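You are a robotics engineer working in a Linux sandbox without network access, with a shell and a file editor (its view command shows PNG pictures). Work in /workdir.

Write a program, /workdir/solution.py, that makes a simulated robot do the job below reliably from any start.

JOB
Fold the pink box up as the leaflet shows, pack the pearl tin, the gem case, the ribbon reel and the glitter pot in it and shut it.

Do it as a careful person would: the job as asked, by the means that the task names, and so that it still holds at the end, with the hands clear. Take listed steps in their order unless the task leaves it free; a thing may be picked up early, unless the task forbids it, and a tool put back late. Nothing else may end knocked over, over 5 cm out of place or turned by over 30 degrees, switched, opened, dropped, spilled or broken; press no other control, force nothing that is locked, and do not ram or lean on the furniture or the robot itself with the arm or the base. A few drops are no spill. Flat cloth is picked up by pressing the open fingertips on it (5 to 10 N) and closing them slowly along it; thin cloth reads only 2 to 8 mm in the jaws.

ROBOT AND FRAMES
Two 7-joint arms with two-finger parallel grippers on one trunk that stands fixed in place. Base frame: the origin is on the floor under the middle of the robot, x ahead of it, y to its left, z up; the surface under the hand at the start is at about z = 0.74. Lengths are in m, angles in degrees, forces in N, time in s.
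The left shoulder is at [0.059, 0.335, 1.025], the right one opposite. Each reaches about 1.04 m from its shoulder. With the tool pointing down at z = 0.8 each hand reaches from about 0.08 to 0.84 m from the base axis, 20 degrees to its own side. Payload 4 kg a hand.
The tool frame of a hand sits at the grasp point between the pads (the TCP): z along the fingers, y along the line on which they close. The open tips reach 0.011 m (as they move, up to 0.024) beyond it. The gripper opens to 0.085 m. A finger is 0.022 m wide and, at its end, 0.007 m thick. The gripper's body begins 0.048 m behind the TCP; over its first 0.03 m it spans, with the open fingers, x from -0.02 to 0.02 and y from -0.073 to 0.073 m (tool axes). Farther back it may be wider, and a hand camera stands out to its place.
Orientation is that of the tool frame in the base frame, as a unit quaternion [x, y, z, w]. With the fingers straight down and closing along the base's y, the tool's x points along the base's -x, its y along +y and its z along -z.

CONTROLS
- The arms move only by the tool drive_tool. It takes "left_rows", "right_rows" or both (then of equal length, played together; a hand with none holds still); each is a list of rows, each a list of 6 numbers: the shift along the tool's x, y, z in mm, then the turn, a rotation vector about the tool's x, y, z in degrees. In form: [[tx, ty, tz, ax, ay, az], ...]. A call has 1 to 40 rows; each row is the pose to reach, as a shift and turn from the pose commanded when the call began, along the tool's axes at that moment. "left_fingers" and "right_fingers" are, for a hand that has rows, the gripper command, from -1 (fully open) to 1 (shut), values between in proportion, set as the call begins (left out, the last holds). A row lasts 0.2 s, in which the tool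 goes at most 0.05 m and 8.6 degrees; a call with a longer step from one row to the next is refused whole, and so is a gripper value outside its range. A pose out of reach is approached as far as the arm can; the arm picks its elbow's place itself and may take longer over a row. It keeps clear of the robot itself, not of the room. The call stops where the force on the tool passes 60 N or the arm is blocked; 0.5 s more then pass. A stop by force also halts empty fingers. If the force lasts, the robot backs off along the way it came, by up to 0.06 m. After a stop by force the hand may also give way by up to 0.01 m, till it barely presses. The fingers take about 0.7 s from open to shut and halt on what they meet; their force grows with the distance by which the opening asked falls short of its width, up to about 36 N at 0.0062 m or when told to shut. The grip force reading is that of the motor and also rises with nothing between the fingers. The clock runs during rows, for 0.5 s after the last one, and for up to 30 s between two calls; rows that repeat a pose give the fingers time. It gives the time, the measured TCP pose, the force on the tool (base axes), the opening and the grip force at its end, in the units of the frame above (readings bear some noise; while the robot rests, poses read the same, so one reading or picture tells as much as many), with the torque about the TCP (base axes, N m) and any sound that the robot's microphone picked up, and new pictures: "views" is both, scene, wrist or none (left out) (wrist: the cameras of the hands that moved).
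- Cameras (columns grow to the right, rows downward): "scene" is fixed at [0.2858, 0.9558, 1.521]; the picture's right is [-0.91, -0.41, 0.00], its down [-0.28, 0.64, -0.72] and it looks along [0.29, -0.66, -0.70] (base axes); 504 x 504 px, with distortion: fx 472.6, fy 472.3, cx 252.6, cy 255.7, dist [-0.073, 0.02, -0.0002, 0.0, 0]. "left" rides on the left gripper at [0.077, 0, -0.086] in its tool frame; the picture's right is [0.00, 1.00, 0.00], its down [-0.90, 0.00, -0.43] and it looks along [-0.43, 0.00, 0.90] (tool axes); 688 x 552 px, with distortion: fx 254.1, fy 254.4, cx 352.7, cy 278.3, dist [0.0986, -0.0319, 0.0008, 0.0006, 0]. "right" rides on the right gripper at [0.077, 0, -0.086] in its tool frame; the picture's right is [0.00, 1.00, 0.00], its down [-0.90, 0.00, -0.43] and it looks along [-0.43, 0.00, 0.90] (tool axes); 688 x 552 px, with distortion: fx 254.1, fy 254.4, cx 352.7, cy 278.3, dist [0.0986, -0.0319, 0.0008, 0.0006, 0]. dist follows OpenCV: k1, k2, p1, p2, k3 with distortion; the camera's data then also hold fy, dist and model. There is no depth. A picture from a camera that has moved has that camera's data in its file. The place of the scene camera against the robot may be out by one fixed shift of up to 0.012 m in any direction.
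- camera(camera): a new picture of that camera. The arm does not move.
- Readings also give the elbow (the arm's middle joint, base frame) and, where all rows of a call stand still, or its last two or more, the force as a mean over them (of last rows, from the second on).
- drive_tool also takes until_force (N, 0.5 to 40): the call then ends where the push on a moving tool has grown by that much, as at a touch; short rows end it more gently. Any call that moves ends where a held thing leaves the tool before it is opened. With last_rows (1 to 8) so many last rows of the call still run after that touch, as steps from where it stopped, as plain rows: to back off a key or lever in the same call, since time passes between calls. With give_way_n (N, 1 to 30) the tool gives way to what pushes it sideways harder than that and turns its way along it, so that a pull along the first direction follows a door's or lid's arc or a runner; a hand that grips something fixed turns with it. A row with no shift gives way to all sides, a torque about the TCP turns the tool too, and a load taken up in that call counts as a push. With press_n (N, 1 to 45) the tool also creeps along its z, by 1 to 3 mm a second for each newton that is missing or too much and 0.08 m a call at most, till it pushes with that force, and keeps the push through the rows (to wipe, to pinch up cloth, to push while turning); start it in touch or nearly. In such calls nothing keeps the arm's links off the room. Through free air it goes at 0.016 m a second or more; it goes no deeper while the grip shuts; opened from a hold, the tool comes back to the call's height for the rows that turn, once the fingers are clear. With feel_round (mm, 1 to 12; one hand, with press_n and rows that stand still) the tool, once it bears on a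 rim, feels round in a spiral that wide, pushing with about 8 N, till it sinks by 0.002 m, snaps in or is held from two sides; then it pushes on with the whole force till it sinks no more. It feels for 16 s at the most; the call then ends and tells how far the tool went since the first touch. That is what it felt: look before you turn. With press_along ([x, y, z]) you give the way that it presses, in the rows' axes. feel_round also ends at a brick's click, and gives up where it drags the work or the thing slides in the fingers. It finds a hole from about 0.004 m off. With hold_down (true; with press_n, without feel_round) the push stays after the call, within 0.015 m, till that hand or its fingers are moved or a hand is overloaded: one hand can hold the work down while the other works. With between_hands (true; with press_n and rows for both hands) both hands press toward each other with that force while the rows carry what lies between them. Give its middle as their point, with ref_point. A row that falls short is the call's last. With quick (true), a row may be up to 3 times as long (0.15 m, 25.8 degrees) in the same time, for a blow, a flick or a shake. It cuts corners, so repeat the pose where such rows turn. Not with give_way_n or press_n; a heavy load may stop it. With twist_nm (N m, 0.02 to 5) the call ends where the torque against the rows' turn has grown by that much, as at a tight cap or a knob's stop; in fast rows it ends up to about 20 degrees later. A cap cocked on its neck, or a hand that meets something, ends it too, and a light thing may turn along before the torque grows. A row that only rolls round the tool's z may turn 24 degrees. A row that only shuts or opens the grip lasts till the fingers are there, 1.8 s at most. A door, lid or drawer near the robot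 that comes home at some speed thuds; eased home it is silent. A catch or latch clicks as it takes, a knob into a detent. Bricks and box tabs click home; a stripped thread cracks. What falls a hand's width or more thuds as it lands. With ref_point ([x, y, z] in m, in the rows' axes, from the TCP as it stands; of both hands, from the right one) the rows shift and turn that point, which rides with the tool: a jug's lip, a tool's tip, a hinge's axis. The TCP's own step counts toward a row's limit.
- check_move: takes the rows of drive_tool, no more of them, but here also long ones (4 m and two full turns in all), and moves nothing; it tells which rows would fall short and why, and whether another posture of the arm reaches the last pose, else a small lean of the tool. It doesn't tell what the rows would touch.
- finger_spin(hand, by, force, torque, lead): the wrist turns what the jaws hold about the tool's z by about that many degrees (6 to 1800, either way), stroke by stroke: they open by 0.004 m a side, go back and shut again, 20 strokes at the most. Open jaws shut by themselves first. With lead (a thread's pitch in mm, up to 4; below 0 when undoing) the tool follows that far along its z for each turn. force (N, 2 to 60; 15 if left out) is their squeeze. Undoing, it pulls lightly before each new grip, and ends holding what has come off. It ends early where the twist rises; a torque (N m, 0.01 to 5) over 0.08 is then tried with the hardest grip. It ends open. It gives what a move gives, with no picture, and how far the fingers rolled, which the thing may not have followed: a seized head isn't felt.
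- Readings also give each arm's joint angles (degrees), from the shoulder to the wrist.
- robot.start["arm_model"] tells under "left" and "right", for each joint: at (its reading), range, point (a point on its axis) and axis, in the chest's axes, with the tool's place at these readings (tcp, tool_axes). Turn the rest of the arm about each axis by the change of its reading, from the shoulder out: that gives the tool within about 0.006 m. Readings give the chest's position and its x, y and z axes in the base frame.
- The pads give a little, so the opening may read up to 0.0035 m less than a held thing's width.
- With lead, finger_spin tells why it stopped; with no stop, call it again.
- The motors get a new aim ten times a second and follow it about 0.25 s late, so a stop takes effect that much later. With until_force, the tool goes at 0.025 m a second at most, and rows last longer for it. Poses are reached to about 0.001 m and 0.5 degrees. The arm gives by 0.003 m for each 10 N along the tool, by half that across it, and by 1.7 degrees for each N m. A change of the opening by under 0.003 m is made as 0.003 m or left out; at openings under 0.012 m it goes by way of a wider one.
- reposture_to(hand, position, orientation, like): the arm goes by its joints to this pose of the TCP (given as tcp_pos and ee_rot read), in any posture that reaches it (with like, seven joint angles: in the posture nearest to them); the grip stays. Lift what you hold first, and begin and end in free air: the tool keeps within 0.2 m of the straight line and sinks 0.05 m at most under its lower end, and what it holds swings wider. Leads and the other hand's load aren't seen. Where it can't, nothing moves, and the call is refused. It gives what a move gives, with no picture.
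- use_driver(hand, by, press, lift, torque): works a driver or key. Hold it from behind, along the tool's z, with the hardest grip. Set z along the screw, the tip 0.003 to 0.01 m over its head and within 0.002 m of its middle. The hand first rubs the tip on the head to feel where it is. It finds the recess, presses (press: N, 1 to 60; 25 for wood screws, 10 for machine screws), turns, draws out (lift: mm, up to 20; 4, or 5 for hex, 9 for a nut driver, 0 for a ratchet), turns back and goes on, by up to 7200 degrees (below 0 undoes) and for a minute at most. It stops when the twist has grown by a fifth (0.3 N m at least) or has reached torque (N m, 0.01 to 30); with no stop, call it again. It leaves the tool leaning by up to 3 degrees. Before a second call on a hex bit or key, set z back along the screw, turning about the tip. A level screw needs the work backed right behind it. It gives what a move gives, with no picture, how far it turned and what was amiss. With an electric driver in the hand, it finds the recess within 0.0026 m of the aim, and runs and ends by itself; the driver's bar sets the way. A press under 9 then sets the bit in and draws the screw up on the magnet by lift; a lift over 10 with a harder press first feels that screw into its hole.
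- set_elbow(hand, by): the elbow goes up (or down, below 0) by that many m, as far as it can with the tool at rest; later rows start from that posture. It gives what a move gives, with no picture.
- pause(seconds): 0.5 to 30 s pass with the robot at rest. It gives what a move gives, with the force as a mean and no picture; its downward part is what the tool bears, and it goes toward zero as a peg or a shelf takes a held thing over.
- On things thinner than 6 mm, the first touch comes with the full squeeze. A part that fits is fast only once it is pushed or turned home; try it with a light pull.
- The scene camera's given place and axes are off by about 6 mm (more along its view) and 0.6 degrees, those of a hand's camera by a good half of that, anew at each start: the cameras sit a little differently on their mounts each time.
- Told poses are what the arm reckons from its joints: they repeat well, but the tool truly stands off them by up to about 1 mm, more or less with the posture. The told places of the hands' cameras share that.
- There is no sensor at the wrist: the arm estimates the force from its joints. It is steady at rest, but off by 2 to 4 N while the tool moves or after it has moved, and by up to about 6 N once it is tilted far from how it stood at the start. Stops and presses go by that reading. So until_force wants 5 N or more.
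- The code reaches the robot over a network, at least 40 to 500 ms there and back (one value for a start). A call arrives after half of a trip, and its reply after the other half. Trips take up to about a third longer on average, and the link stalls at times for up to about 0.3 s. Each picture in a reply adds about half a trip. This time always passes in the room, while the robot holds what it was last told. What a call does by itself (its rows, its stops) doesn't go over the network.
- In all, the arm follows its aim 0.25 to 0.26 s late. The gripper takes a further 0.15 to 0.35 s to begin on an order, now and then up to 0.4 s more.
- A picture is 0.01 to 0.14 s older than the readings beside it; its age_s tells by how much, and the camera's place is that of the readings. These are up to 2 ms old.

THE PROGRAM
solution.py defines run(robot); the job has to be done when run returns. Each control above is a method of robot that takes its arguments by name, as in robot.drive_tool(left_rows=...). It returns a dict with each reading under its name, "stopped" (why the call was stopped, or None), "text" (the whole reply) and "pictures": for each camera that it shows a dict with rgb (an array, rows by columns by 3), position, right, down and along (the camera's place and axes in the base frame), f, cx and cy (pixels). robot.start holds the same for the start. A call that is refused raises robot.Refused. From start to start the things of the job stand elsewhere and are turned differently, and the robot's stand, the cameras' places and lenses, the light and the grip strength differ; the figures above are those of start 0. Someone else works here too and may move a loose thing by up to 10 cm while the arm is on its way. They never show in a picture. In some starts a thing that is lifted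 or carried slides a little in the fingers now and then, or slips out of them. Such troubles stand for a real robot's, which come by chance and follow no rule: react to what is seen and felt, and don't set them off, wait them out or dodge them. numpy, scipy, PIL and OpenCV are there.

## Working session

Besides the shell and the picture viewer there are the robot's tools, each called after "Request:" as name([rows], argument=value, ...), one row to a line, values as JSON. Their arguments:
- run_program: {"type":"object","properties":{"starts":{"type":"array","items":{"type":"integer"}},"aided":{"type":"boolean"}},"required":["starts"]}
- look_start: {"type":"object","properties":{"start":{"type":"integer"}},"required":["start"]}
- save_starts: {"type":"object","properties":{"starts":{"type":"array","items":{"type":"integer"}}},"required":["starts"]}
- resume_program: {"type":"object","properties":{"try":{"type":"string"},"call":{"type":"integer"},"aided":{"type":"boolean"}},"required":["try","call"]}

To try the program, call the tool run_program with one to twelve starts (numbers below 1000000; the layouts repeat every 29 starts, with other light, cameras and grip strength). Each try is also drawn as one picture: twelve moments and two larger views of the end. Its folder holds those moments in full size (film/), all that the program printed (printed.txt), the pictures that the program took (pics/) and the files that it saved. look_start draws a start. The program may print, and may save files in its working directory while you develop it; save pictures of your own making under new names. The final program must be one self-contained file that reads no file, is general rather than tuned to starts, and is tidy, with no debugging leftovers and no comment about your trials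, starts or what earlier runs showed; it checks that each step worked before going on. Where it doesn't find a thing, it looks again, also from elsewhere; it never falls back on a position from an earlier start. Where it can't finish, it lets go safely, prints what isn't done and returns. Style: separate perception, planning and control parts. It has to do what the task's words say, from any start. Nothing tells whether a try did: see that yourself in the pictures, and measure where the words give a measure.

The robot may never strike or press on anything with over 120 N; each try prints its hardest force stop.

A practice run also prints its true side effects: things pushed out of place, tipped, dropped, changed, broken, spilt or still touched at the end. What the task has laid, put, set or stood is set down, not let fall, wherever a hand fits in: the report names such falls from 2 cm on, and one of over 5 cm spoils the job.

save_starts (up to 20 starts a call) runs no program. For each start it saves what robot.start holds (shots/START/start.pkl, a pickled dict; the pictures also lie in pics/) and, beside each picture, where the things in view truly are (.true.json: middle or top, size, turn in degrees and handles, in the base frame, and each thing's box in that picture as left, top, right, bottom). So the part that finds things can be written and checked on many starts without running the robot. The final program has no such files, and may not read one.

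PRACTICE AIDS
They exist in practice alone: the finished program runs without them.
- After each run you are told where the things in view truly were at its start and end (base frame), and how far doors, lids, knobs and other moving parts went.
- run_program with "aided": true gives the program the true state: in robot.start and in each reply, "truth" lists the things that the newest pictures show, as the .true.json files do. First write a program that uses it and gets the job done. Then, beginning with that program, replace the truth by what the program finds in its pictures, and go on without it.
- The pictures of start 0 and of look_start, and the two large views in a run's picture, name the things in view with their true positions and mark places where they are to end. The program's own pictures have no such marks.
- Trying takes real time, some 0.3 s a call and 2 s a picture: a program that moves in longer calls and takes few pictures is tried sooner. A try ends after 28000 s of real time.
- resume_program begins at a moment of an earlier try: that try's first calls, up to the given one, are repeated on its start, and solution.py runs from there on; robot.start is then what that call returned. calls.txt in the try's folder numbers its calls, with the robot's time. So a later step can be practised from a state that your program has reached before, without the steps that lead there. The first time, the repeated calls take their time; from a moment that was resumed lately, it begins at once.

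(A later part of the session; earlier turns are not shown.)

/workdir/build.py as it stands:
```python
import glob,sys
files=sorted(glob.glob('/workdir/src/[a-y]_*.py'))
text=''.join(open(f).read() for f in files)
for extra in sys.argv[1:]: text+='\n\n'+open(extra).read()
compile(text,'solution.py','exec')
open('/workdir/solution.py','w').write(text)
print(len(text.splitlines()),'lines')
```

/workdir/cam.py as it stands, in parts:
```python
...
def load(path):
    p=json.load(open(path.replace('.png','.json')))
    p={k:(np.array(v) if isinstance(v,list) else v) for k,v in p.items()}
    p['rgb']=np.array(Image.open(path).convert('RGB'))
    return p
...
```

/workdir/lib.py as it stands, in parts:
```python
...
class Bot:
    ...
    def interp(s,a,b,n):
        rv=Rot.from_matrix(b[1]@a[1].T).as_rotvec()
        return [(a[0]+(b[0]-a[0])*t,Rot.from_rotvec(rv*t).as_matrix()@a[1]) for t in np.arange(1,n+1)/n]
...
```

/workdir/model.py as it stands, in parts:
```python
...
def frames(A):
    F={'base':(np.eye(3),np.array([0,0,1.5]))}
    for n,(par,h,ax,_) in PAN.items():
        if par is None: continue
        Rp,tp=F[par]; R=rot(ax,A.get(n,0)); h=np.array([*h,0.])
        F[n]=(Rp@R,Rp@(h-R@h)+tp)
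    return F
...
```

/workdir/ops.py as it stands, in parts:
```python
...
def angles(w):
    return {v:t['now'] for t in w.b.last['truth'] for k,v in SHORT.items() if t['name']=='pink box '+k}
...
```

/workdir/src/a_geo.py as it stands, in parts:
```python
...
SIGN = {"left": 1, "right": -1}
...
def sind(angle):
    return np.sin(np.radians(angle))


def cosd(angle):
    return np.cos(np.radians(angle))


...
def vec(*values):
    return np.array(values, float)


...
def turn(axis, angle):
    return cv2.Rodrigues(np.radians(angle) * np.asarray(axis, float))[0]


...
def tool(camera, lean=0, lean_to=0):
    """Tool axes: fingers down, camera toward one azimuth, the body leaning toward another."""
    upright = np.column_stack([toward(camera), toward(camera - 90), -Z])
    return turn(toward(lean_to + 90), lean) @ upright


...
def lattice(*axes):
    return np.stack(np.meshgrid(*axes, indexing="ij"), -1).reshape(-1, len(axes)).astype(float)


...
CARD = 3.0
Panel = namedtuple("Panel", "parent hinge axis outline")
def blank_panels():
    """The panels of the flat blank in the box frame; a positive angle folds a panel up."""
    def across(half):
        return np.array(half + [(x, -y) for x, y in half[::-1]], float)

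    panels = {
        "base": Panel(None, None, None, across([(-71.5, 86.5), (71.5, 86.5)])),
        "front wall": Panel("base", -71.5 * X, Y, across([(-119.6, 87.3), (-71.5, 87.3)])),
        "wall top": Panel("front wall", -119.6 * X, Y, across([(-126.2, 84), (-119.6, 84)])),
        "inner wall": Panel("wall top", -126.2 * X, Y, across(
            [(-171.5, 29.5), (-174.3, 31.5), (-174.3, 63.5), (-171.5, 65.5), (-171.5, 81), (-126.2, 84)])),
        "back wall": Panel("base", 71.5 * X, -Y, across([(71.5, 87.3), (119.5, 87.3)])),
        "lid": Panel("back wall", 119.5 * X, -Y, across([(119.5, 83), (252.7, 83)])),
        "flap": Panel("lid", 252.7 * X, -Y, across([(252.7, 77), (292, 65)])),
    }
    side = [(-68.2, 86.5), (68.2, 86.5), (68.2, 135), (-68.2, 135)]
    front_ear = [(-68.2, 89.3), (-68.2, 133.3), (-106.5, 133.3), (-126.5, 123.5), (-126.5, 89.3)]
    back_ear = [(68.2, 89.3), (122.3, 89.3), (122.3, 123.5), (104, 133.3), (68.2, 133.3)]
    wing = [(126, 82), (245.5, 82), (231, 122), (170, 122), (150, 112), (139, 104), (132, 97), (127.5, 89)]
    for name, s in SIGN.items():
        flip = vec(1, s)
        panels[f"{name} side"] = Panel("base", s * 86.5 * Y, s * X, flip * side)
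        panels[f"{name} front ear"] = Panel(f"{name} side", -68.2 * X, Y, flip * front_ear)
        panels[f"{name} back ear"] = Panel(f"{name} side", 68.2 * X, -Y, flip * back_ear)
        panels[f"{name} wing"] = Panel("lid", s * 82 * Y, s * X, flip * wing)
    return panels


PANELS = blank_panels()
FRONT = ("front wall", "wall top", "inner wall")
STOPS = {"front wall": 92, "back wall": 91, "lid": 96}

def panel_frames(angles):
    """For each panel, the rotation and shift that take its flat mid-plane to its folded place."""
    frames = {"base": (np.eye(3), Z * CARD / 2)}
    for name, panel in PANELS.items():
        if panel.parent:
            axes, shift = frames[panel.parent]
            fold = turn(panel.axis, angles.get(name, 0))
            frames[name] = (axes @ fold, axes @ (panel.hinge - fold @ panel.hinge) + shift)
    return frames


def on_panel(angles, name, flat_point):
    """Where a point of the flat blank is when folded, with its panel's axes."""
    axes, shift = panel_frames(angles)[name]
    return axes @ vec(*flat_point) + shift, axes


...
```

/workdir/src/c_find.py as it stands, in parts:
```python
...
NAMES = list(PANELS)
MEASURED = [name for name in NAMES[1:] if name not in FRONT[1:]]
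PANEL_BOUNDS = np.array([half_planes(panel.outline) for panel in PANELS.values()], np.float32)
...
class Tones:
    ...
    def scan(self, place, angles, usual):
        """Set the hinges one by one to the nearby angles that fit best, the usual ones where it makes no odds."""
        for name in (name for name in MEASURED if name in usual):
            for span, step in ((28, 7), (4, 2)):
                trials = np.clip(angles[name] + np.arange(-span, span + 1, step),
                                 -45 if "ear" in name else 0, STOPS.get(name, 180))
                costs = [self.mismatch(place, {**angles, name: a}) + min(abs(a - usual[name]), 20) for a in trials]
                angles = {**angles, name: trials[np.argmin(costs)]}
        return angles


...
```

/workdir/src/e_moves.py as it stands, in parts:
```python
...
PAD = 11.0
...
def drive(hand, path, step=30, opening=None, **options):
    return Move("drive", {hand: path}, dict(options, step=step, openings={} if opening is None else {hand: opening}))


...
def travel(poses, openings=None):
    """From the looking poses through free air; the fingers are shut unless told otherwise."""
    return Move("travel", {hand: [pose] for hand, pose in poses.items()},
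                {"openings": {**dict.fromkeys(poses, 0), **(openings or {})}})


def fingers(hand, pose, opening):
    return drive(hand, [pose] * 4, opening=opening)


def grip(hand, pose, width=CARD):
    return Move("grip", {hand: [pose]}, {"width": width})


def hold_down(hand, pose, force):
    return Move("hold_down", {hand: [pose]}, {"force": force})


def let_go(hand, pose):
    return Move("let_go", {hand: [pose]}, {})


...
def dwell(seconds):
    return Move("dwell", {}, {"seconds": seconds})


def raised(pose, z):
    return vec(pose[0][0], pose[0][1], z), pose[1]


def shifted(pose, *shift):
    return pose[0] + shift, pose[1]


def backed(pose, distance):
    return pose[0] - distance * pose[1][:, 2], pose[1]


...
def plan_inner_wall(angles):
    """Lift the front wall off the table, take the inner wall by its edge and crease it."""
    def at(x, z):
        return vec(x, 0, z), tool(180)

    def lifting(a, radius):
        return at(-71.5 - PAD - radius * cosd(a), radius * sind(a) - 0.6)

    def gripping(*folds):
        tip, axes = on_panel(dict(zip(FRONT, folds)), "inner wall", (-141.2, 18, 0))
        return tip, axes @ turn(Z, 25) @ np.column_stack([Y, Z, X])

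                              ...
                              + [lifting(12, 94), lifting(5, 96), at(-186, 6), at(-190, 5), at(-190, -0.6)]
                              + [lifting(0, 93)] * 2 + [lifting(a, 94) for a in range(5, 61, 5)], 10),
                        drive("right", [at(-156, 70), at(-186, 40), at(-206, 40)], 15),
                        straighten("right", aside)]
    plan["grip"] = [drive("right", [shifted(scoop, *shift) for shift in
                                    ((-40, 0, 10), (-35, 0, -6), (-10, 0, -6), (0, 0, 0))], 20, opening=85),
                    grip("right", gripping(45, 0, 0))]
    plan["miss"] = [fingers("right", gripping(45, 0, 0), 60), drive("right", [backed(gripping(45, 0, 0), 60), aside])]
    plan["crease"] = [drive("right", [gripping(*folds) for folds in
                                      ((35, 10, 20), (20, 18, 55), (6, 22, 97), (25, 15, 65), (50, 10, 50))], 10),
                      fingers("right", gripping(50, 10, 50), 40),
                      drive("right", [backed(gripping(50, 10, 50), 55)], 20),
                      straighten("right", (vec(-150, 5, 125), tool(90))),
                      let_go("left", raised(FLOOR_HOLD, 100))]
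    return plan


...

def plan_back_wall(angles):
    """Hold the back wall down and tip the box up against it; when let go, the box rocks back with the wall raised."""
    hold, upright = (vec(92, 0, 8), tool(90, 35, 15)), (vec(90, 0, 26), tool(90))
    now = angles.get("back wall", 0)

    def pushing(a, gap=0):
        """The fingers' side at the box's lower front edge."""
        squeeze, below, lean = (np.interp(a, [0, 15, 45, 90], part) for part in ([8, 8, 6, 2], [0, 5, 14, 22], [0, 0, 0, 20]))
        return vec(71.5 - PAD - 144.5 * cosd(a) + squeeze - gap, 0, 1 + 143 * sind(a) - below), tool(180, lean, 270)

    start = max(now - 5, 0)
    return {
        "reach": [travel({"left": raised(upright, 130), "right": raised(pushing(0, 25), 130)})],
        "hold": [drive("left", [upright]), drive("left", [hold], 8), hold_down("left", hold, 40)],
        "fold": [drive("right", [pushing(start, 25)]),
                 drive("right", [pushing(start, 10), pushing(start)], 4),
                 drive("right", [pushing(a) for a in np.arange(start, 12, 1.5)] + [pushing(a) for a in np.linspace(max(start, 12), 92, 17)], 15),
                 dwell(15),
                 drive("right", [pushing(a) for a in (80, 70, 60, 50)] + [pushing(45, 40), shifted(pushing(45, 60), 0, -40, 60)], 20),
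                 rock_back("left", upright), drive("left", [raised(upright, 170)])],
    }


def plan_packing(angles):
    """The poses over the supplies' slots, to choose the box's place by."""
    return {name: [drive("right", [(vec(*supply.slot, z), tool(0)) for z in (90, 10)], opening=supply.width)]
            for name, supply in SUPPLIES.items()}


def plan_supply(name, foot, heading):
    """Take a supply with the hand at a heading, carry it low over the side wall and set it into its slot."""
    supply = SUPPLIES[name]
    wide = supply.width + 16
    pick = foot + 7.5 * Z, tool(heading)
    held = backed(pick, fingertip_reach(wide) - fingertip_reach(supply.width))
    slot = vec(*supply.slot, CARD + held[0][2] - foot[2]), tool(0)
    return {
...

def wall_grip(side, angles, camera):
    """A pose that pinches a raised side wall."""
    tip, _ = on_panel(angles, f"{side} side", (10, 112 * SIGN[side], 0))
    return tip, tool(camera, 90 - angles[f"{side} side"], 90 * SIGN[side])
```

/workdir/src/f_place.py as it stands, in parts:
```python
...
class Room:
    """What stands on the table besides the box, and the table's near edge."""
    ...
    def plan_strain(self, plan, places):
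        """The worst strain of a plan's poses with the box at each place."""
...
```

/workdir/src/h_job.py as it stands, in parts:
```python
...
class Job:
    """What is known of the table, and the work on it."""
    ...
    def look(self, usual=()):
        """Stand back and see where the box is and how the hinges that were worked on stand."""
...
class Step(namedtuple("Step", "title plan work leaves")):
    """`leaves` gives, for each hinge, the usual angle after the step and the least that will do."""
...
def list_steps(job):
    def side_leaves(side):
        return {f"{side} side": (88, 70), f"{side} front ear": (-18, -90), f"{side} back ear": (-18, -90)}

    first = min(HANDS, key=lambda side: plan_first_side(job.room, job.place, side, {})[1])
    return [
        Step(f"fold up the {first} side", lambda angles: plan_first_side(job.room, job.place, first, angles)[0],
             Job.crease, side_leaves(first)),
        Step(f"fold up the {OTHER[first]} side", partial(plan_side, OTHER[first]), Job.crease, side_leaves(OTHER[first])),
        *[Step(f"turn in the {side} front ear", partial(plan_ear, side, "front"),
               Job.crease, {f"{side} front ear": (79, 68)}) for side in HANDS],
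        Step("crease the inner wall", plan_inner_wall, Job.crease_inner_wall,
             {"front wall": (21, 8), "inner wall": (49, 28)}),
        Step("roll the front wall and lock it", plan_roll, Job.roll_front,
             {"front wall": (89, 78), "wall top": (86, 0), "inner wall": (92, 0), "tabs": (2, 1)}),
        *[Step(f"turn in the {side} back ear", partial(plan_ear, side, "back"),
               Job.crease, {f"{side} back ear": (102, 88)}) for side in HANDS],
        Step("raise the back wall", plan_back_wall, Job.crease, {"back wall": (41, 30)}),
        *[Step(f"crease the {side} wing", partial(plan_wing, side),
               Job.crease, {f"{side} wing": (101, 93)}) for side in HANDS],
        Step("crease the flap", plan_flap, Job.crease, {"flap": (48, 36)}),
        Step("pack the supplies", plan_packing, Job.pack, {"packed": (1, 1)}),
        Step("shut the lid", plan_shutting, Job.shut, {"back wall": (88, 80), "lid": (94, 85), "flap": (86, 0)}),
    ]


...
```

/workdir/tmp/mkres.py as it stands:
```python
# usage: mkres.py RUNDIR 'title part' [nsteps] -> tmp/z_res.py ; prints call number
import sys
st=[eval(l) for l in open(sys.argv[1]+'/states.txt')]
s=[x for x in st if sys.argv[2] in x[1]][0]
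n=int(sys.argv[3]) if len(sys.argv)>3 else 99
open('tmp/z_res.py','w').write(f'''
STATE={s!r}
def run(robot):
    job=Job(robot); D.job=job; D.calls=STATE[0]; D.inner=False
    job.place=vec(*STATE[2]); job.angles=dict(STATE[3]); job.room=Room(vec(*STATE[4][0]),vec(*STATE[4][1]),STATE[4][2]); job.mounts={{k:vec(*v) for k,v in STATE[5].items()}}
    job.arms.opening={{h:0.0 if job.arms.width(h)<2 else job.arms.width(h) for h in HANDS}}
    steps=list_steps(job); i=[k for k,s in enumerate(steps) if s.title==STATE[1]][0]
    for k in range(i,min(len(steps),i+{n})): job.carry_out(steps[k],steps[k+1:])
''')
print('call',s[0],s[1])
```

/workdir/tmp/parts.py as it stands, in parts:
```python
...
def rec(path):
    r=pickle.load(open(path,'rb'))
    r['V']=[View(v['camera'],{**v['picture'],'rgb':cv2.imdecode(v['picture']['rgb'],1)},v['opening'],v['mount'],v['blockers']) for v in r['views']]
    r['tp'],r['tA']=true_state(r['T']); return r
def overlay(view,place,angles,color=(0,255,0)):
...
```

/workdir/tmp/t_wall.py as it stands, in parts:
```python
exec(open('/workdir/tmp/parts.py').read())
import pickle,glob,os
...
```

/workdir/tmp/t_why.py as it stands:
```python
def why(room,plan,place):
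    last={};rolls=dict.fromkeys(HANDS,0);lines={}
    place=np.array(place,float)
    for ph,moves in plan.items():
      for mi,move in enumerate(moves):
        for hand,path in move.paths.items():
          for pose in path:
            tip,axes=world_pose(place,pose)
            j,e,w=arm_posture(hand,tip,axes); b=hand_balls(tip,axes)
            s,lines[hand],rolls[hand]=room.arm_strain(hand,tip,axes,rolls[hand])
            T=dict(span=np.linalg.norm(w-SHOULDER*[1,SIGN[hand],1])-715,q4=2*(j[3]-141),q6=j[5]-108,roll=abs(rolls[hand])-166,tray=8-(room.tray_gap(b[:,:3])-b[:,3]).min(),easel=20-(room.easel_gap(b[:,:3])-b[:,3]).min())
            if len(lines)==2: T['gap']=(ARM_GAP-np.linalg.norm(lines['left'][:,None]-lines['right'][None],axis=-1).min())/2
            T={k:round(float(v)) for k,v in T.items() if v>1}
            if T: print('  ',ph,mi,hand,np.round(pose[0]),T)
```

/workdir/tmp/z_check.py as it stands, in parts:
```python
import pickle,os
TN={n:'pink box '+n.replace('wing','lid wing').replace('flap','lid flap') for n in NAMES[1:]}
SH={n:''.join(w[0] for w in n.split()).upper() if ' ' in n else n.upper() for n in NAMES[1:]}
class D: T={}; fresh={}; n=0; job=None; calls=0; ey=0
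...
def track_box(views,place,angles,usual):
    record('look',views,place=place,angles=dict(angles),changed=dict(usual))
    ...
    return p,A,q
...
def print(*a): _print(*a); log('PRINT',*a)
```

View /workdir/runs/074_start160/film.png

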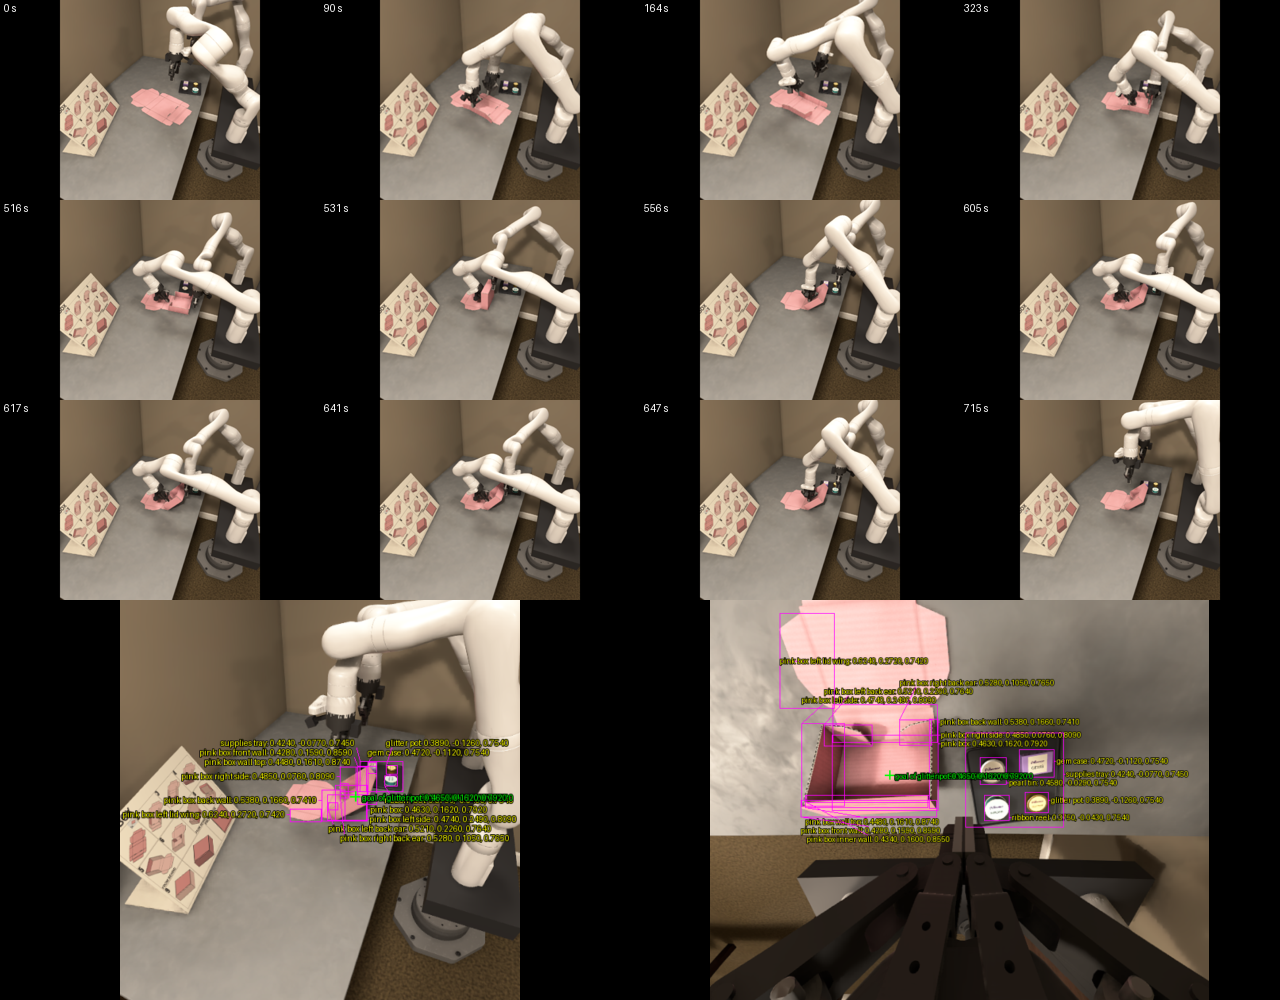

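```bash
cd /workdir; cp bak/src_073/*.py src/; python3 - <<'E'
def sub(p,*pairs):
    s=open(p).read()
    for a,b in pairs:
        assert s.count(a)==1,(p,a,s.count(a))
        s=s.replace(a,b)
    open(p,'w').write(s)
s=open('src/e_moves.py').read()
old=s[s.index('def plan_back_wall(angles):'):s.index('def plan_packing(angles):')]
new='''def plan_back_wall(angles):
    """Hold the back wall down and tip the base up against it. The lid stays flat on the table."""
    hold = (vec(92, 0, 8), tool(90, 35, 15))

    def pushing(a, gap=0):
        """The side of the fingers at the box's lower front edge."""
        squeeze, below, lean = (np.interp(a, [0, 15, 45, 60, 90], part)
                                for part in ([9, 9, 5, 3, 2], [0, 2, 6, 12, 22], [0, 0, 0, 7, 20]))
        return vec(71.5 - PAD - 144.5 * cosd(a) + squeeze - gap, 0, 1 + 143 * sind(a) - below), tool(180, lean, 270)

    start = max(angles.get("back wall", 0) - 5, 0)
    aside = shifted(pushing(45, 60), 0, -40, 60)
    return {
        "reach": [travel({"left": raised(hold, 130), "right": raised(pushing(0, 25), 130)})],
        "hold": [hold_down("left", hold, 40)],
        "fold": [drive("right", [pushing(start, 25)]),
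                 drive("right", [pushing(start, 10)] + [pushing(start + a) for a in (0, 1.5, 3, 5, 7, 9)], 4),
                 drive("right", [pushing(a) for a in np.linspace(start + 12, 92, 17)], 15), dwell(15),
                 drive("right", [pushing(a) for a in (80, 70, 60, 50)] + [pushing(45, 40), aside], 20),
                 let_go("left", raised(hold, 130))],
    }


def plan_righting(angles):
    """Rock the tipped box back onto its base by the inside of its front wall, which raises the back wall and lid."""
    def pushing(tilt, gap=0):
        return on_panel({"base": tilt}, "base", (-63, 0, 46))[0] + vec(PAD + gap, 0, -12), tool(180)

    start = angles.get("base", 0)
    return {"reach": [travel({"right": raised(pushing(start, 20), 170)})],
            "hold": [drive("right", [pushing(start, 20)])],
            "fold": [drive("right", [pushing(tilt) for tilt in np.linspace(start, -2, 8)], 5),
                     drive("right", [pushing(0, 12), raised(pushing(0, 12), 110)])]}


'''
sub('src/e_moves.py',(old,new),
 ('''    return tip, tool(camera, 90 - angles[f"{side} side"], 90 * SIGN[side])''','''    return tip, turn(-Y, 0.6 * angles.get("base", 0)) @ tool(camera, 90 - angles[f"{side} side"], 90 * SIGN[side])'''),
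 ('''    """Lift the front wall off the table, take the inner wall by its edge and crease it."""''','''    """Lift the front wall off the table, stand it up by the inner wall's edge and crease the inner wall."""'''),
 ('''    plan["crease"] = [drive("right", [gripping(*folds) for folds in
''','''    plan["crease"] = [drive("right", [gripping(a, 0, 0) for a in (60, 75, 88, 70, 52)], 10),
                      drive("right", [gripping(*folds) for folds in
'''))
sub('src/a_geo.py',
 ('"base": Panel(None, None, None, ','"base": Panel("table", 71.5 * X, -Y, '),
 ('''a positive angle folds a panel up."""''','''a positive angle folds a panel up.

    The base counts as hinged to the table along its back edge: a negative angle tips its front up.
    """'''),
 ('STOPS = {"front wall"','STOPS = {"base": 0, "front wall"'),
 ('''    frames = {"base": (np.eye(3), Z * CARD / 2)}
    for name, panel in PANELS.items():
        if panel.parent:
            axes, shift = frames[panel.parent]
            fold = turn(panel.axis, angles.get(name, 0))
            frames[name] = (axes @ fold, axes @ (panel.hinge - fold @ panel.hinge) + shift)
''','''    frames = {}
    for name, panel in PANELS.items():
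        axes, shift = frames.get(panel.parent, (np.eye(3), Z * CARD / 2))
        fold = turn(panel.axis, angles.get(name, 0))
        frames[name] = (axes @ fold, axes @ (panel.hinge - fold @ panel.hinge) + shift)
'''))
sub('src/c_find.py',
 ('MEASURED = [name for name in NAMES[1:] if','MEASURED = [name for name in NAMES if'),
 ('''-45 if "ear" in name else 0, STOPS''','''-60 if "ear" in name or name == "base" else 0, STOPS'''))
bw='''        Step("raise the back wall", plan_back_wall, Job.crease, {"back wall": (41, 30)}),\n'''
sub('src/h_job.py',(bw,'''        Step("set the box back on its base", plan_righting, Job.crease, {"base": (0, -10)}),\n'''),
 ('''        *[Step(f"crease the {side} wing"''','''        Step("fold the back wall", plan_back_wall, Job.crease, {"back wall": (44, 34), "base": (-44, -90)}),\n        *[Step(f"crease the {side} wing"'''),
 ('Step("crease the inner wall"','Step("raise the front wall and crease the inner wall"'))
sub('tmp/z_check.py',("for n in NAMES[1:]}\nclass","for n in NAMES}\nclass"))
sub('tmp/parts.py',("for n in NAMES[1:]}\ndef true","for n in NAMES}\ndef true"))
E
cat > tmp/t_f.py <<'E'
exec(open('/workdir/tmp/parts.py').read())
exec(open('/workdir/tmp/t_why.py').read())
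import ast,time
for f in ('rec002_look','rec003_look','rec005_look'):
    r=rec(f'runs/074_start160/{f}.pkl'); t=time.time()
    a={**r['angles'],'back wall':0}
    p,A,q=track_box(r['V'],r['place'],a,{'back wall':44,'base':-44}); print(p,A['back wall'],A['base'],q,time.time()-t)
    p2,A2,q=track_box(r['V'],p,A,{'base':0}); print('  righting check',p2,A2['base'],q)
for run,n in (('160',32),('153',0)):
  for f in sorted(glob.glob(f'runs/073_start{run}/rec*look.pkl')):
    r=pickle.load(open(f,'rb'))
    if 'back wall' in r['changed'] and 'lid' not in r['changed']:
        r=rec(f); p,A,q=track_box(r['V'],r['place'],{**r['angles'],'back wall':44,'base':-44},{'base':0}); print(run,p,r['place'],A['base'],q)
L=[ast.literal_eval(l) for l in open(f'runs/073_start160/states.txt')]
c,t,place,ang,room,m=[x for x in L if 'left wing' in x[1]][0]
room=Room(np.array(room[0]),np.array(room[1]),room[2]); place=np.array(place)
P=lattice([380,400,420,440,460,480,500],[60,110,160,210,260],[0])
print(room.plan_strain(plan_back_wall(ang),P).reshape(7,5))
print(room.plan_strain(plan_righting({'base':-44}),P).reshape(7,5))
print(room.plan_strain(plan_inner_wall({}),P).reshape(7,5))
E
OMP_NUM_THREADS=1 python3 tmp/t_f.py
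```

```text
[439.7 160.3   3.5] 45.891150681441836 -45.45482078114328 0.6679146532049827 2.100661039352417
  righting check [439.7 160.5   3.5] -45.49461063876341 0.6765357141675694
[440.  159.7   3.6] 44.500659568754664 -44.306163903454035 0.6558279293741164 1.803117275238037
  righting check [440.  159.7   3.6] -44.31005875331225 0.6559583577461433
[440.6 160.2   3.4] 45.96968288420873 -45.55695228391563 0.6764806855336896 1.8958232402801514
  righting check [440.6 160.3   3.4] -45.55443440797538 0.7053533810665307Traceback (most recent call last):
  File "/workdir/tmp/t_f.py", line 13, in <module>
    r=rec(f); p,A,q=track_box(r['V'],r['place'],{**r['angles'],'back wall':44,'base':-44},{'base':0}); print(run,p,r['place'],A['base'],q)
  File "<string>", line 20, in rec
  File "<string>", line 13, in true_state
KeyError: 'pink box'
```

```bash
cd /workdir; sed -i "s/    r\['tp'\],r\['tA'\]=true_state(r\['T'\]); return r/    r['tp'],r['tA']=true_state(r['T']) if 'pink box' in r['T'] else (None,None); return r/" tmp/parts.py; OMP_NUM_THREADS=1 python3 tmp/t_f.py | tail -24
python3 tmp/mkres.py runs/073_start160 'left wing' 7; sed -i "s/'crease the left wing'/'fold the back wall'/" tmp/z_res.py; sed -i "s/^TRACE=.*/TRACE={'back wall':5,'its base':2}/" tmp/z_trace.py; python3 build.py tmp/z_check.py tmp/z_trace.py tmp/z_res.py
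```

```text
  righting check [440.6 160.3   3.4] -45.55443440797538 0.7053533810665307
160 [413.3 163.9   3.8] [414.1 161.8   4.4] -2.1008257286782106 0.5659164865076908
153 [394.3  97.8   3.6] [393.3  98.    3.7] 0.03988952585116805 0.5779775149820826
[[ 0.   0.   0.   0.   5.3]
 [ 0.   0.   0.   0.   7. ]
 [ 0.   0.   0.   0.   7.6]
 [ 0.4  0.   0.   0.  10.1]
 [ 9.   3.5  1.6  0.9 11.2]
 [27.8 14.1  8.3  6.8 10.3]
 [46.6 33.3 23.2 16.7 16.8]]
[[ 0.   0.   0.   0.  13.3]
 [ 0.   0.   0.   0.  23.4]
 [ 0.   0.   0.   0.  33.8]
 [ 0.   0.   0.   6.2 44.7]
 [ 0.   0.   0.  18.  55.9]
 [ 0.   0.   0.  30.1 67.4]
 [ 0.   0.   7.4 42.6 79.3]]
[[32.8 32.8 32.8 32.8 32.8]
 [12.8 12.8 12.8 12.8 12.8]
 [ 6.4  0.   0.   0.   0. ]
 [ 6.5  0.   0.   0.   0. ]
 [ 5.9  0.   0.   0.   0. ]
 [ 4.8  0.   0.   0.   0. ]
 [ 3.1  0.   0.   0.   0. ]]
call 222 crease the left wing
1830 lines
```

```bash
cd /workdir; python3 - <<'E'
p='src/e_moves.py'; s=open(p).read()
a,b=s.index('def plan_righting'),s.index('def plan_packing')
s=s[:a]+s[a:b].replace('"right"','"left"')+s[b:]
open(p,'w').write(s)
E
OMP_NUM_THREADS=1 python3 tmp/t_f.py | tail -14 | head -7; python3 build.py tmp/z_check.py tmp/z_trace.py tmp/z_res.py
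```

```text
[[0. 0. 0. 0. 0.]
 [0. 0. 0. 0. 0.]
 [0. 0. 0. 0. 0.]
 [0. 0. 0. 0. 0.]
 [0. 0. 0. 0. 0.]
 [0. 0. 0. 0. 0.]
 [0. 0. 0. 0. 0.]]
1830 lines
```

Request:
resume_program(try="073_start160", call=222, aided=true)

```text
start 160: the program ran to its end; ended at 968 s after 250 calls; force stops 0; side effects: none; picture: runs/075_start160/film.png
truly, at the start (base frame, m): pink box middle [0.532, 0.23, 0.741], turned -106.0 degrees; pearl tin middle [0.458, -0.029, 0.754], turned -80.0 degrees; pink box inside top [0.534, 0.229, 0.743], turned -106.0 degrees; gem case middle [0.472, -0.112, 0.754], turned -80.0 degrees; ribbon reel middle [0.375, -0.043, 0.754], turned -80.0 degrees; glitter pot middle [0.389, -0.126, 0.754], turned -80.0 degrees; pink box front wall middle [0.44, 0.256, 0.741], turned to -0.0 degrees (shut 90.0, open 0.0); pink box wall top middle [0.414, 0.264, 0.741], turned to -0.0 degrees (shut 90.0, open 0.0); supplies tray middle [0.424, -0.077, 0.745], turned -80.0 degrees; pink box inner wall middle [0.388, 0.271, 0.741], turned to 0.0 degrees (shut 90.0, open 0.0); pink box left front ear middle [0.469, 0.363, 0.741], turned to -0.0 degrees (shut 90.0, open 0.0); pink box left side middle [0.563, 0.336, 0.741], turned to 0.0 degrees (shut 90.0, open 0.0); pink box right front ear middle [0.408, 0.151, 0.741], turned to -0.0 degrees (shut 90.0, open 0.0); pink box right side middle [0.501, 0.123, 0.741], turned to 0.0 degrees (shut 90.0, open 0.0); pink box back wall middle [0.624, 0.203, 0.741], turned to -0.0 degrees (shut 90.0, open 0.0); pink box left back ear middle [0.654, 0.309, 0.741], turned to 0.0 degrees (shut 90.0, open 0.0)
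truly, at the end (base frame, m): pink box left lid wing middle [0.418, 0.243, 0.77], turned to 101.1 degrees (shut 90.0, open 0.0); pink box right lid wing middle [0.416, 0.086, 0.77], turned to 101.0 degrees (shut 90.0, open 0.0); pink box left side middle [0.414, 0.251, 0.766], turned to 89.5 degrees (shut 90.0, open 0.0); pink box right side middle [0.411, 0.078, 0.766], turned to 89.5 degrees (shut 90.0, open 0.0); pink box lid middle [0.42, 0.165, 0.788], turned to 93.7 degrees (shut 90.0, open 0.0); pink box back wall middle [0.485, 0.164, 0.766], turned to 87.6 degrees (shut 90.0, open 0.0); pink box wall top middle [0.344, 0.166, 0.79], turned to 81.8 degrees (shut 90.0, open 0.0); pink box lid flap middle [0.353, 0.166, 0.767], turned to 86.0 degrees (shut 90.0, open 0.0); pink box inner wall middle [0.348, 0.166, 0.767], turned to 97.3 degrees (shut 90.0, open 0.0); pink box front wall middle [0.341, 0.166, 0.766], turned to 89.5 degrees (shut 90.0, open 0.0); supplies tray middle [0.424, -0.077, 0.745], turned -80.0 degrees
truly, parts that move: pink box front wall turns from 90 (shut) to 0 (open) degrees: -0 at the start, -0 to 90.6 on the way, 89.5 at the end; pink box wall top turns from 90 (shut) to 0 (open) degrees: -0 at the start, -0 to 82.3 on the way, 81.8 at the end; pink box inner wall turns from 90 (shut) to 0 (open) degrees: 0 at the start, 0 to 97.4 on the way, 97.3 at the end; pink box left front ear turns from 90 (shut) to 0 (open) degrees: -0 at the start, -0 to 90 on the way, 89.6 at the end; pink box left side turns from 90 (shut) to 0 (open) degrees: 0 at the start, 0 to 89.5 on the way, 89.5 at the end; pink box right front ear turns from 90 (shut) to 0 (open) degrees: -0 at the start, -0 to 89.6 on the way, 89.6 at the end; pink box right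 side turns from 90 (shut) to 0 (open) degrees: 0 at the start, 0 to 89.5 on the way, 89.5 at the end; pink box back wall turns from 90 (shut) to 0 (open) degrees: -0 at the start, -0 to 91.1 on the way, 87.6 at the end
```

```bash
cd /workdir; cat runs/075_start160/log.txt | sed 's/ FLAP 999//; s/ [LR]W 999//g' | cut -c1-170
```

```text
504s    travel left+right box [1.2 0.9] 0.0 BW 0 LID -0 LW 0 RW 0 [-1  0  1] [-1  0 -2] [ 92   0 130] [-100    1  131]
509s    hold_down left box [1.2 0.9] 0.0 BW 0 LID 0 LW 0 RW 0 [-7  4 36] [ 0  1 -3] [92 -1  5] [-101    1  131]
511s    drive right box [1.2 0.9] 0.0 BW 0 LID 0 LW 0 RW 0 [-8  4 40] [ 0  0 -1] [92  0  5] [-101   -1    0]
514s    via0 box [3.2 0.7] 0.0 BW 4 LID 0 LW 0 RW 0 [-5  3 38] [-6  0 -2] [94 -1  5] [-80   0  12]
516s    via5 box [4.2 0.7] 0.0 BW 8 LID 0 LW 0 RW 0 [-5  3 38] [-7  1 -3] [94 -1  5] [-79   0  21]
518s    via0 box [13.2  1. ] -0.0 BW 30 LID 0 LW 0 RW 0 [-4  3 38] [-7  1 -1] [94 -1  5] [-61   0  73]
520s    via5 box [33.3  0.6] -0.1 BW 54 LID 0 LW 0 RW 0 [-4  3 38] [-8 -2  6] [94 -1  5] [-21   1 116]
523s    via10 box [64.3  0.5] 0.1 BW 82 LID 0 LW 0 RW 0 [-5  2 40] [-2  0  1] [95 -1  5] [ 43   0 126]
524s    via15 box [76.4  0.6] 88.0 BW 91 LID 1 LW 0 RW 0 [-5  2 40] [-3  0  2] [95 -1  5] [ 64   0 122]
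540s    dwell  box [76.4  0.6] 88.0 BW 91 LID 1 LW 0 RW 0 [-4  2 40] [-3  0  2] [95 -1  5] [ 65   0 122]
543s    via0 box [24.2  0.3] 0.0 BW 45 LID 1 LW 0 RW 0 [-4  2 40] [ 0  1 -2] [95 -1  5] [-78   0  97]
545s    via5 box [24.2  0.3] 0.0 BW 45 LID 1 LW 0 RW 0 [-4  2 40] [-1  0 -1] [95 -1  5] [-98 -41 156]
548s    let_go left box [24.2  0.3] 0.0 BW 45 LID 0 LW 0 RW 0 [ 0 -1  1] [-1  0 -1] [ 92   0 130] [-97 -40 156]
563s 2 look [440 160   4] err [-21.5  -1.2  -0.4] q0.56 BW 46/45 BASE -46/999 
577s 3 glance moved False [21.5  1.2  0.4]
594s 4 look [410 162  -2] err [-21.3   0.5  -0.1] q0.60  
598s 5 glance moved False [21.3 -0.5  0.1]
640s 6 look [411 162  -2] err [-22.    0.1   0.1] q0.70 LW 103/102 
645s 7 glance moved False [22.  -0.1 -0.1]
678s 8 look [412 162  -2] err [-22.4  -0.1   0.1] q0.63 RW 101/101 
688s 9 glance moved False [22.4  0.1 -0.1]
717s 10 look [413 163  -2] err [-21.3   0.1   0.1] q0.61 FLAP 51/50 
732s    travel left box [21.3  0.5] -0.1 BW 44 LID -0 FLAP 50 LW 102 RW 101 [-1  1  0] [ 0  0 -1] [ 42   0 169] [  56 -102  195]
732s 11 glance moved False [21.3 -0.1 -0.1]
735s    drive left box [21.3  0.5] -0.1 BW 44 LID -0 FLAP 50 LW 102 RW 101 [-2  0  2] [ 0  0 -1] [ 41   0 118] [  56 -102  196]
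737s    via0 box [16.3  0.4] -0.0 BW 42 LID -0 FLAP 50 LW 102 RW 101 [-1 -1  0] [ 0  0 -1] [  7   1 111] [  56 -102  195]
740s    via2 box [ 0.3 -0.1] -0.2 BW 43 LID -0 FLAP 50 LW 102 RW 101 [ 0 -1  0] [ 0  0 -1] [-18   0  91] [  56 -102  195]
743s    via4 box [ 0.3 -0.1] -0.2 BW 43 LID -0 FLAP 50 LW 102 RW 101 [0 0 1] [ 0  0 -1] [-37   0  68] [  56 -102  195]
745s    via6 box [ 0.3 -0.1] -0.2 BW 43 LID -0 FLAP 50 LW 102 RW 101 [-1  0  2] [ 0  0 -1] [-51   0  40] [  56 -102  196]
747s    drive left box [ 0.3 -0.1] -0.2 BW 43 LID -0 FLAP 50 LW 102 RW 101 [-1  0  1] [0 1 0] [-40   0 111] [  56 -102  196]
761s 12 look [411 164  -2] err [-1.7  0.6  0.2] q0.57 BASE -2/999 
774s 14 supplies pea[  51 -191]e2 gem[  67 -272]e2 rib[ -33 -208]e3 gli[ -17 -289]e3
778s 15 near 12 pearl tin [-0.5  0.4]
783s 16 near 30 pearl tin [-0.5  0.4]
798s 18 supplies pea[30 31]e2 gem[  67 -272]e2 rib[ -32 -208]e2 gli[ -17 -289]e3
807s 19 near 12 gem case [-1.5  0.4]
812s 20 near 30 gem case [-0.5  0.4]
831s 22 supplies pea[30 31]e2 gem[ 24 -39]e3 rib[ -32 -208]e2 gli[ -16 -288]e3
835s 23 near 12 ribbon reel [-1.5 -0.6]
841s 24 near 30 ribbon reel [-1.5  0.4]
857s 26 supplies pea[29 31]e3 gem[ 24 -39]e3 rib[-29  31]e3 gli[ -15 -292]e2
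860s 27 near 12 glitter pot [-0.5  0.4]
866s 28 near 30 glitter pot [ 1.5 -2.6]
883s 30 supplies pea[29 31]e3 gem[ 24 -39]e3 rib[-29  31]e3 gli[-29 -39]e2
892s 31 look [412 163  -2] err [-1.2  0.4  0.3] q0.58  
967s 33 look [412 164  -1] err [-0.9 -1.  -0.2] q0.85 BW 88/88 LID 94/94 FLAP 86/86 
```

View /workdir/runs/075_start160/film.png

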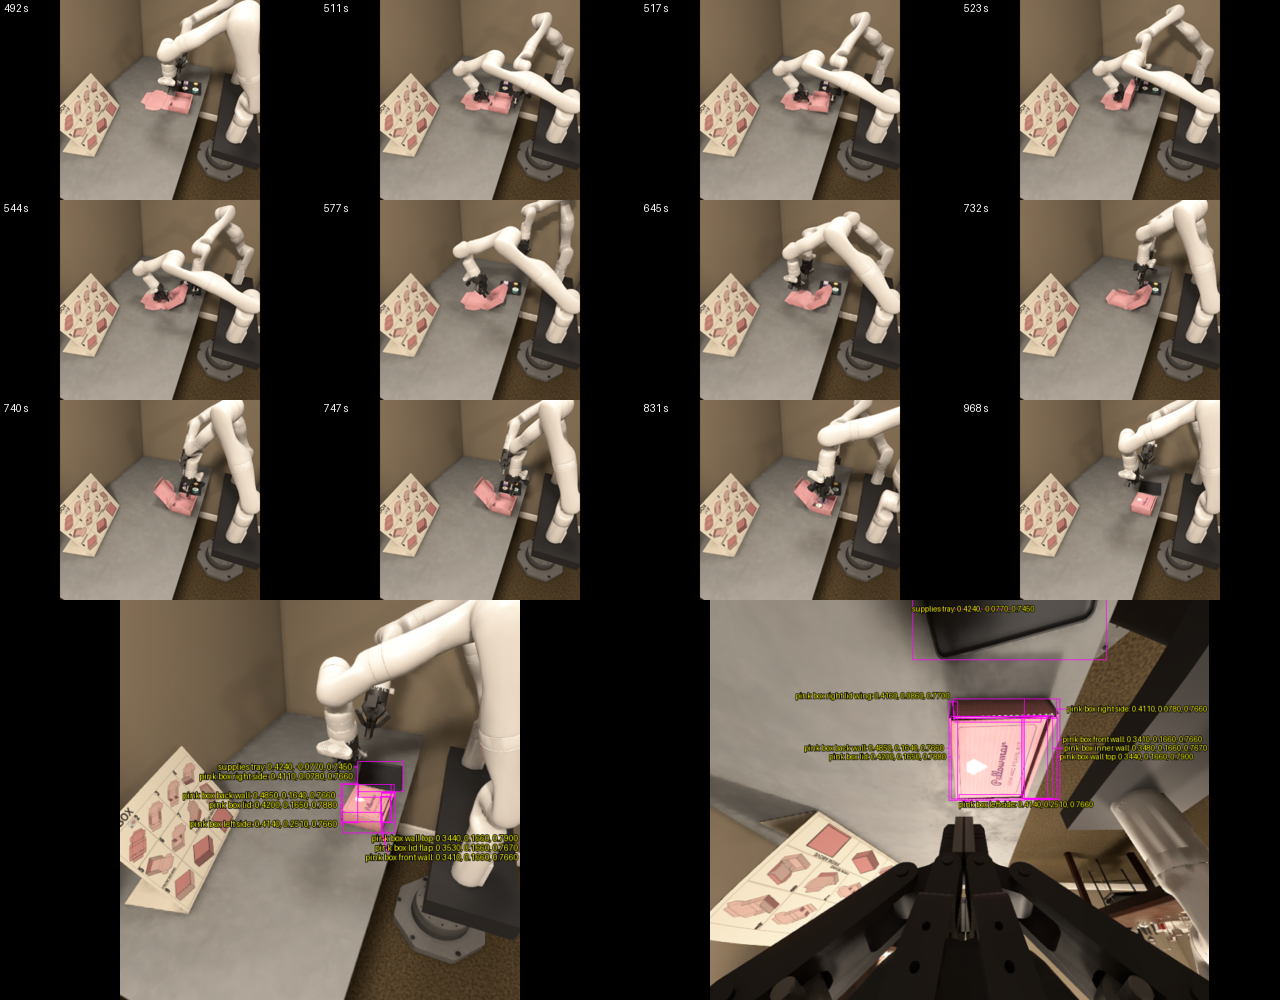

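```bash
cd /workdir; python3 - <<'E'
p='src/e_moves.py'; s=open(p).read()
s=s.replace('turn(-Y, 0.6 * angles.get("base", 0)) @ tool(camera, 90','tool(camera, 90')
a,b=s.index('def plan_righting'),s.index('def plan_packing')
wg=s[s.index('def wall_grip'):]
new=wg.rstrip()+'''


def plan_righting(angles):
    """Set the tipped box back on its base by a side wall, which raises the back wall and the lid."""
    hinge, tilt = vec(71.5, 0, 1.5), -angles.get("base", 0)
    tip, axes = wall_grip("left", angles, 180)
    arc = [(hinge + turn(-Y, a) @ (tip - hinge), turn(Y, 0.8 * tilt - a) @ axes) for a in np.linspace(0, tilt - 2, 8)]
    return {"reach": [travel({"left": backed(arc[0], 90)}, {"left": 34})],
            "hold": [drive("left", arc[:1], 15), grip("left", arc[0])],
            "fold": [drive("left", arc, 8), fingers("left", arc[-1], 20), drive("left", [backed(arc[-1], 75)])]}


'''
s=s[:a]+new+s[b:s.index('def wall_grip')].rstrip()+'\n'
open(p,'w').write(s)
E
sed -i "s/plan_righting({'base':-44})/plan_righting({'base':-44,'left side':89})/" tmp/t_f.py; OMP_NUM_THREADS=1 python3 tmp/t_f.py | tail -14 | head -7; cat tmp/t_all.py; cat tmp/mock.py
```

```text
[[ 0.   0.   0.   0.1  4.4]
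 [ 0.   0.   0.   0.9  5.2]
 [ 1.   0.   0.   1.7  6.1]
 [ 6.3  4.   2.9  2.7  7.1]
 [13.6  9.9  8.2  7.6  8.4]
 [28.  20.3 15.8 14.4 14.6]
 [47.2 36.9 29.8 26.1 25.7]]
exec(open('/workdir/tmp/parts.py').read())
L=pickle.load(open('/workdir/tmp/layouts.pkl','rb'))
class J: pass
for s in map(int,sys.argv[1:]):
    j=J(); j.room=Room(L[s]['tray'],L[s]['easel'],L[s]['edge']); j.place=L[s]['box'].copy(); A={}; out=f"{s} edge {L[s]['edge']:.0f} {np.round(j.place).astype(int)}"
    steps=list_steps(j)
    for k,st in enumerate(steps):
        plans=plans_ahead(steps[k:],A); strain=j.room.plan_strain(plans[0],j.place[None])[0]
        sl=plan_slide(j.room,j.place,A,plans) if strain>4 else None
        if sl is not None and j.room.plan_strain(plans[0],sl.route[-1:])[0]<=strain-3:
            j.place=sl.route[-1]; strain=j.room.plan_strain(plans[0],j.place[None])[0]; out+=f" {k}>{np.round(j.place).astype(int)}"
        if strain>2: out+=f" !{k}:{strain:.0f}"
        A={**A,**{n:u for n,(u,_) in st.leaves.items()}}
    print(out,'over %.0f'%j.room.overhang(j.place),flush=True)
import sys,os,pickle,time
os.makedirs('/tmp/mock',exist_ok=True); os.chdir('/tmp/mock')
import glob
exec(compile(''.join(open(f).read() for f in sorted(glob.glob('/workdir/src/[a-y]_*.py'))),'job','exec'))
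s=int(sys.argv[1]); L=pickle.load(open('/workdir/tmp/layouts.pkl','rb'))[s]
class R:
    class Refused(Exception): pass
    def __init__(s_):
        s_.start=pickle.load(open(f'/workdir/shots/{s}/start.pkl','rb')); s_.r=dict(s_.start); s_.n=0
    def done(s_,dt):
        s_.r['time']+=dt; s_.n+=1; return {**s_.r,'text':'','stopped':None}
    def setp(s_,h,p,A):
        s_.r[h+'_tcp_pos']=p; s_.r[h+'_ee_rot']=Rotation.from_matrix(A).as_quat()
        j,e,w=arm_posture(h,1000*p-TABLE+24*A[:,2],A); old=s_.r[h+'_joint angles'][6]; j[6]=old+wrap(j[6]-old)
        if abs(j[6])>174 or j[3]>145 or j[5]>117 or np.linalg.norm(w-SHOULDER*[1,SIGN[h],1])>734: print('  LIMIT',h,np.round(j),round(s_.r['time']))
        s_.r[h+'_joint angles']=j; s_.r[h+'_elbow']=(e+TABLE)/1000
    def drive_tool(s_,**a):
        for h in HANDS:
            rows=a.get(h+'_rows')
            if rows is None: continue
            n=len(rows); assert 1<=n<=40
            p=np.array(s_.r[h+'_tcp_pos']); A=Rotation.from_quat(s_.r[h+'_ee_rot']).as_matrix(); prev=(p,A)
            for row in rows:
                now=(p+A@row[:3]/1000,A@Rotation.from_rotvec(row[3:],degrees=True).as_matrix())
                assert np.linalg.norm(now[0]-prev[0])<=.05 and angle_between(now[1],prev[1])<=(24 if not any(row[:5]) else 8.6),row
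                prev=now; s_.setp(h,*now)
            if h+'_fingers' in a: assert -1<=a[h+'_fingers']<=1; s_.r[h+'_grip_width']=(1-a[h+'_fingers'])*.0425
        return s_.done(.2*n+.8)
    def camera(s_,camera): return s_.done(.3)
    def pause(s_,seconds): return s_.done(seconds)
    def reposture_to(s_,**a): print('repost'); return s_.done(4)
def survey(self):
    for poses in survey_poses(L['box']): self.arms.travel({hand: [pose] for hand, pose in poses.items()}, dict.fromkeys(HANDS, 0))
    self.place=L['box'].copy(); self.room=Room(L['tray'],L['easel'],L['edge'])
Job.survey=survey; Job.view=lambda s,c:None
Arms.check_grip=lambda *a:None
_ff=Job.perform
def perf(self,m): self.arms.clicks=2; return _ff(self,m)
Job.perform=perf
def feel(self,moves): self.perform(moves); return 'left',X
Job.feel_edge=feel; Arms.force=lambda s,h:vec(9,0,0)
_w=Arms.width; Arms.width=lambda s,h:max(_w(s,h),3)
def track_box(views,place,angles,usual):
    print(round(robot.r['time']),np.round(place),list(usual)); return place,{**angles,**usual},0.9
has_moved=lambda v,p,a:False
seen={'n':0}
def find_supplies(view,box,tray):
    seen['n']+=1
    return {n:vec(*(to_world(box,vec(*S.slot,0)) if i<seen['n']-1 else to_world(tray,vec(*np.sign(S.slot)*42,0)))[:2],tray[2]) for i,(n,S) in enumerate(SUPPLIES.items())}
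find_supply=lambda view,name,centre,*a:centre
_g=grip_heading
def grip_heading(*a): h=_g(*a); print('heading',a[3],round(h)); return h
robot=R(); run(robot); print(robot.n,'calls',robot.r['time'])
```

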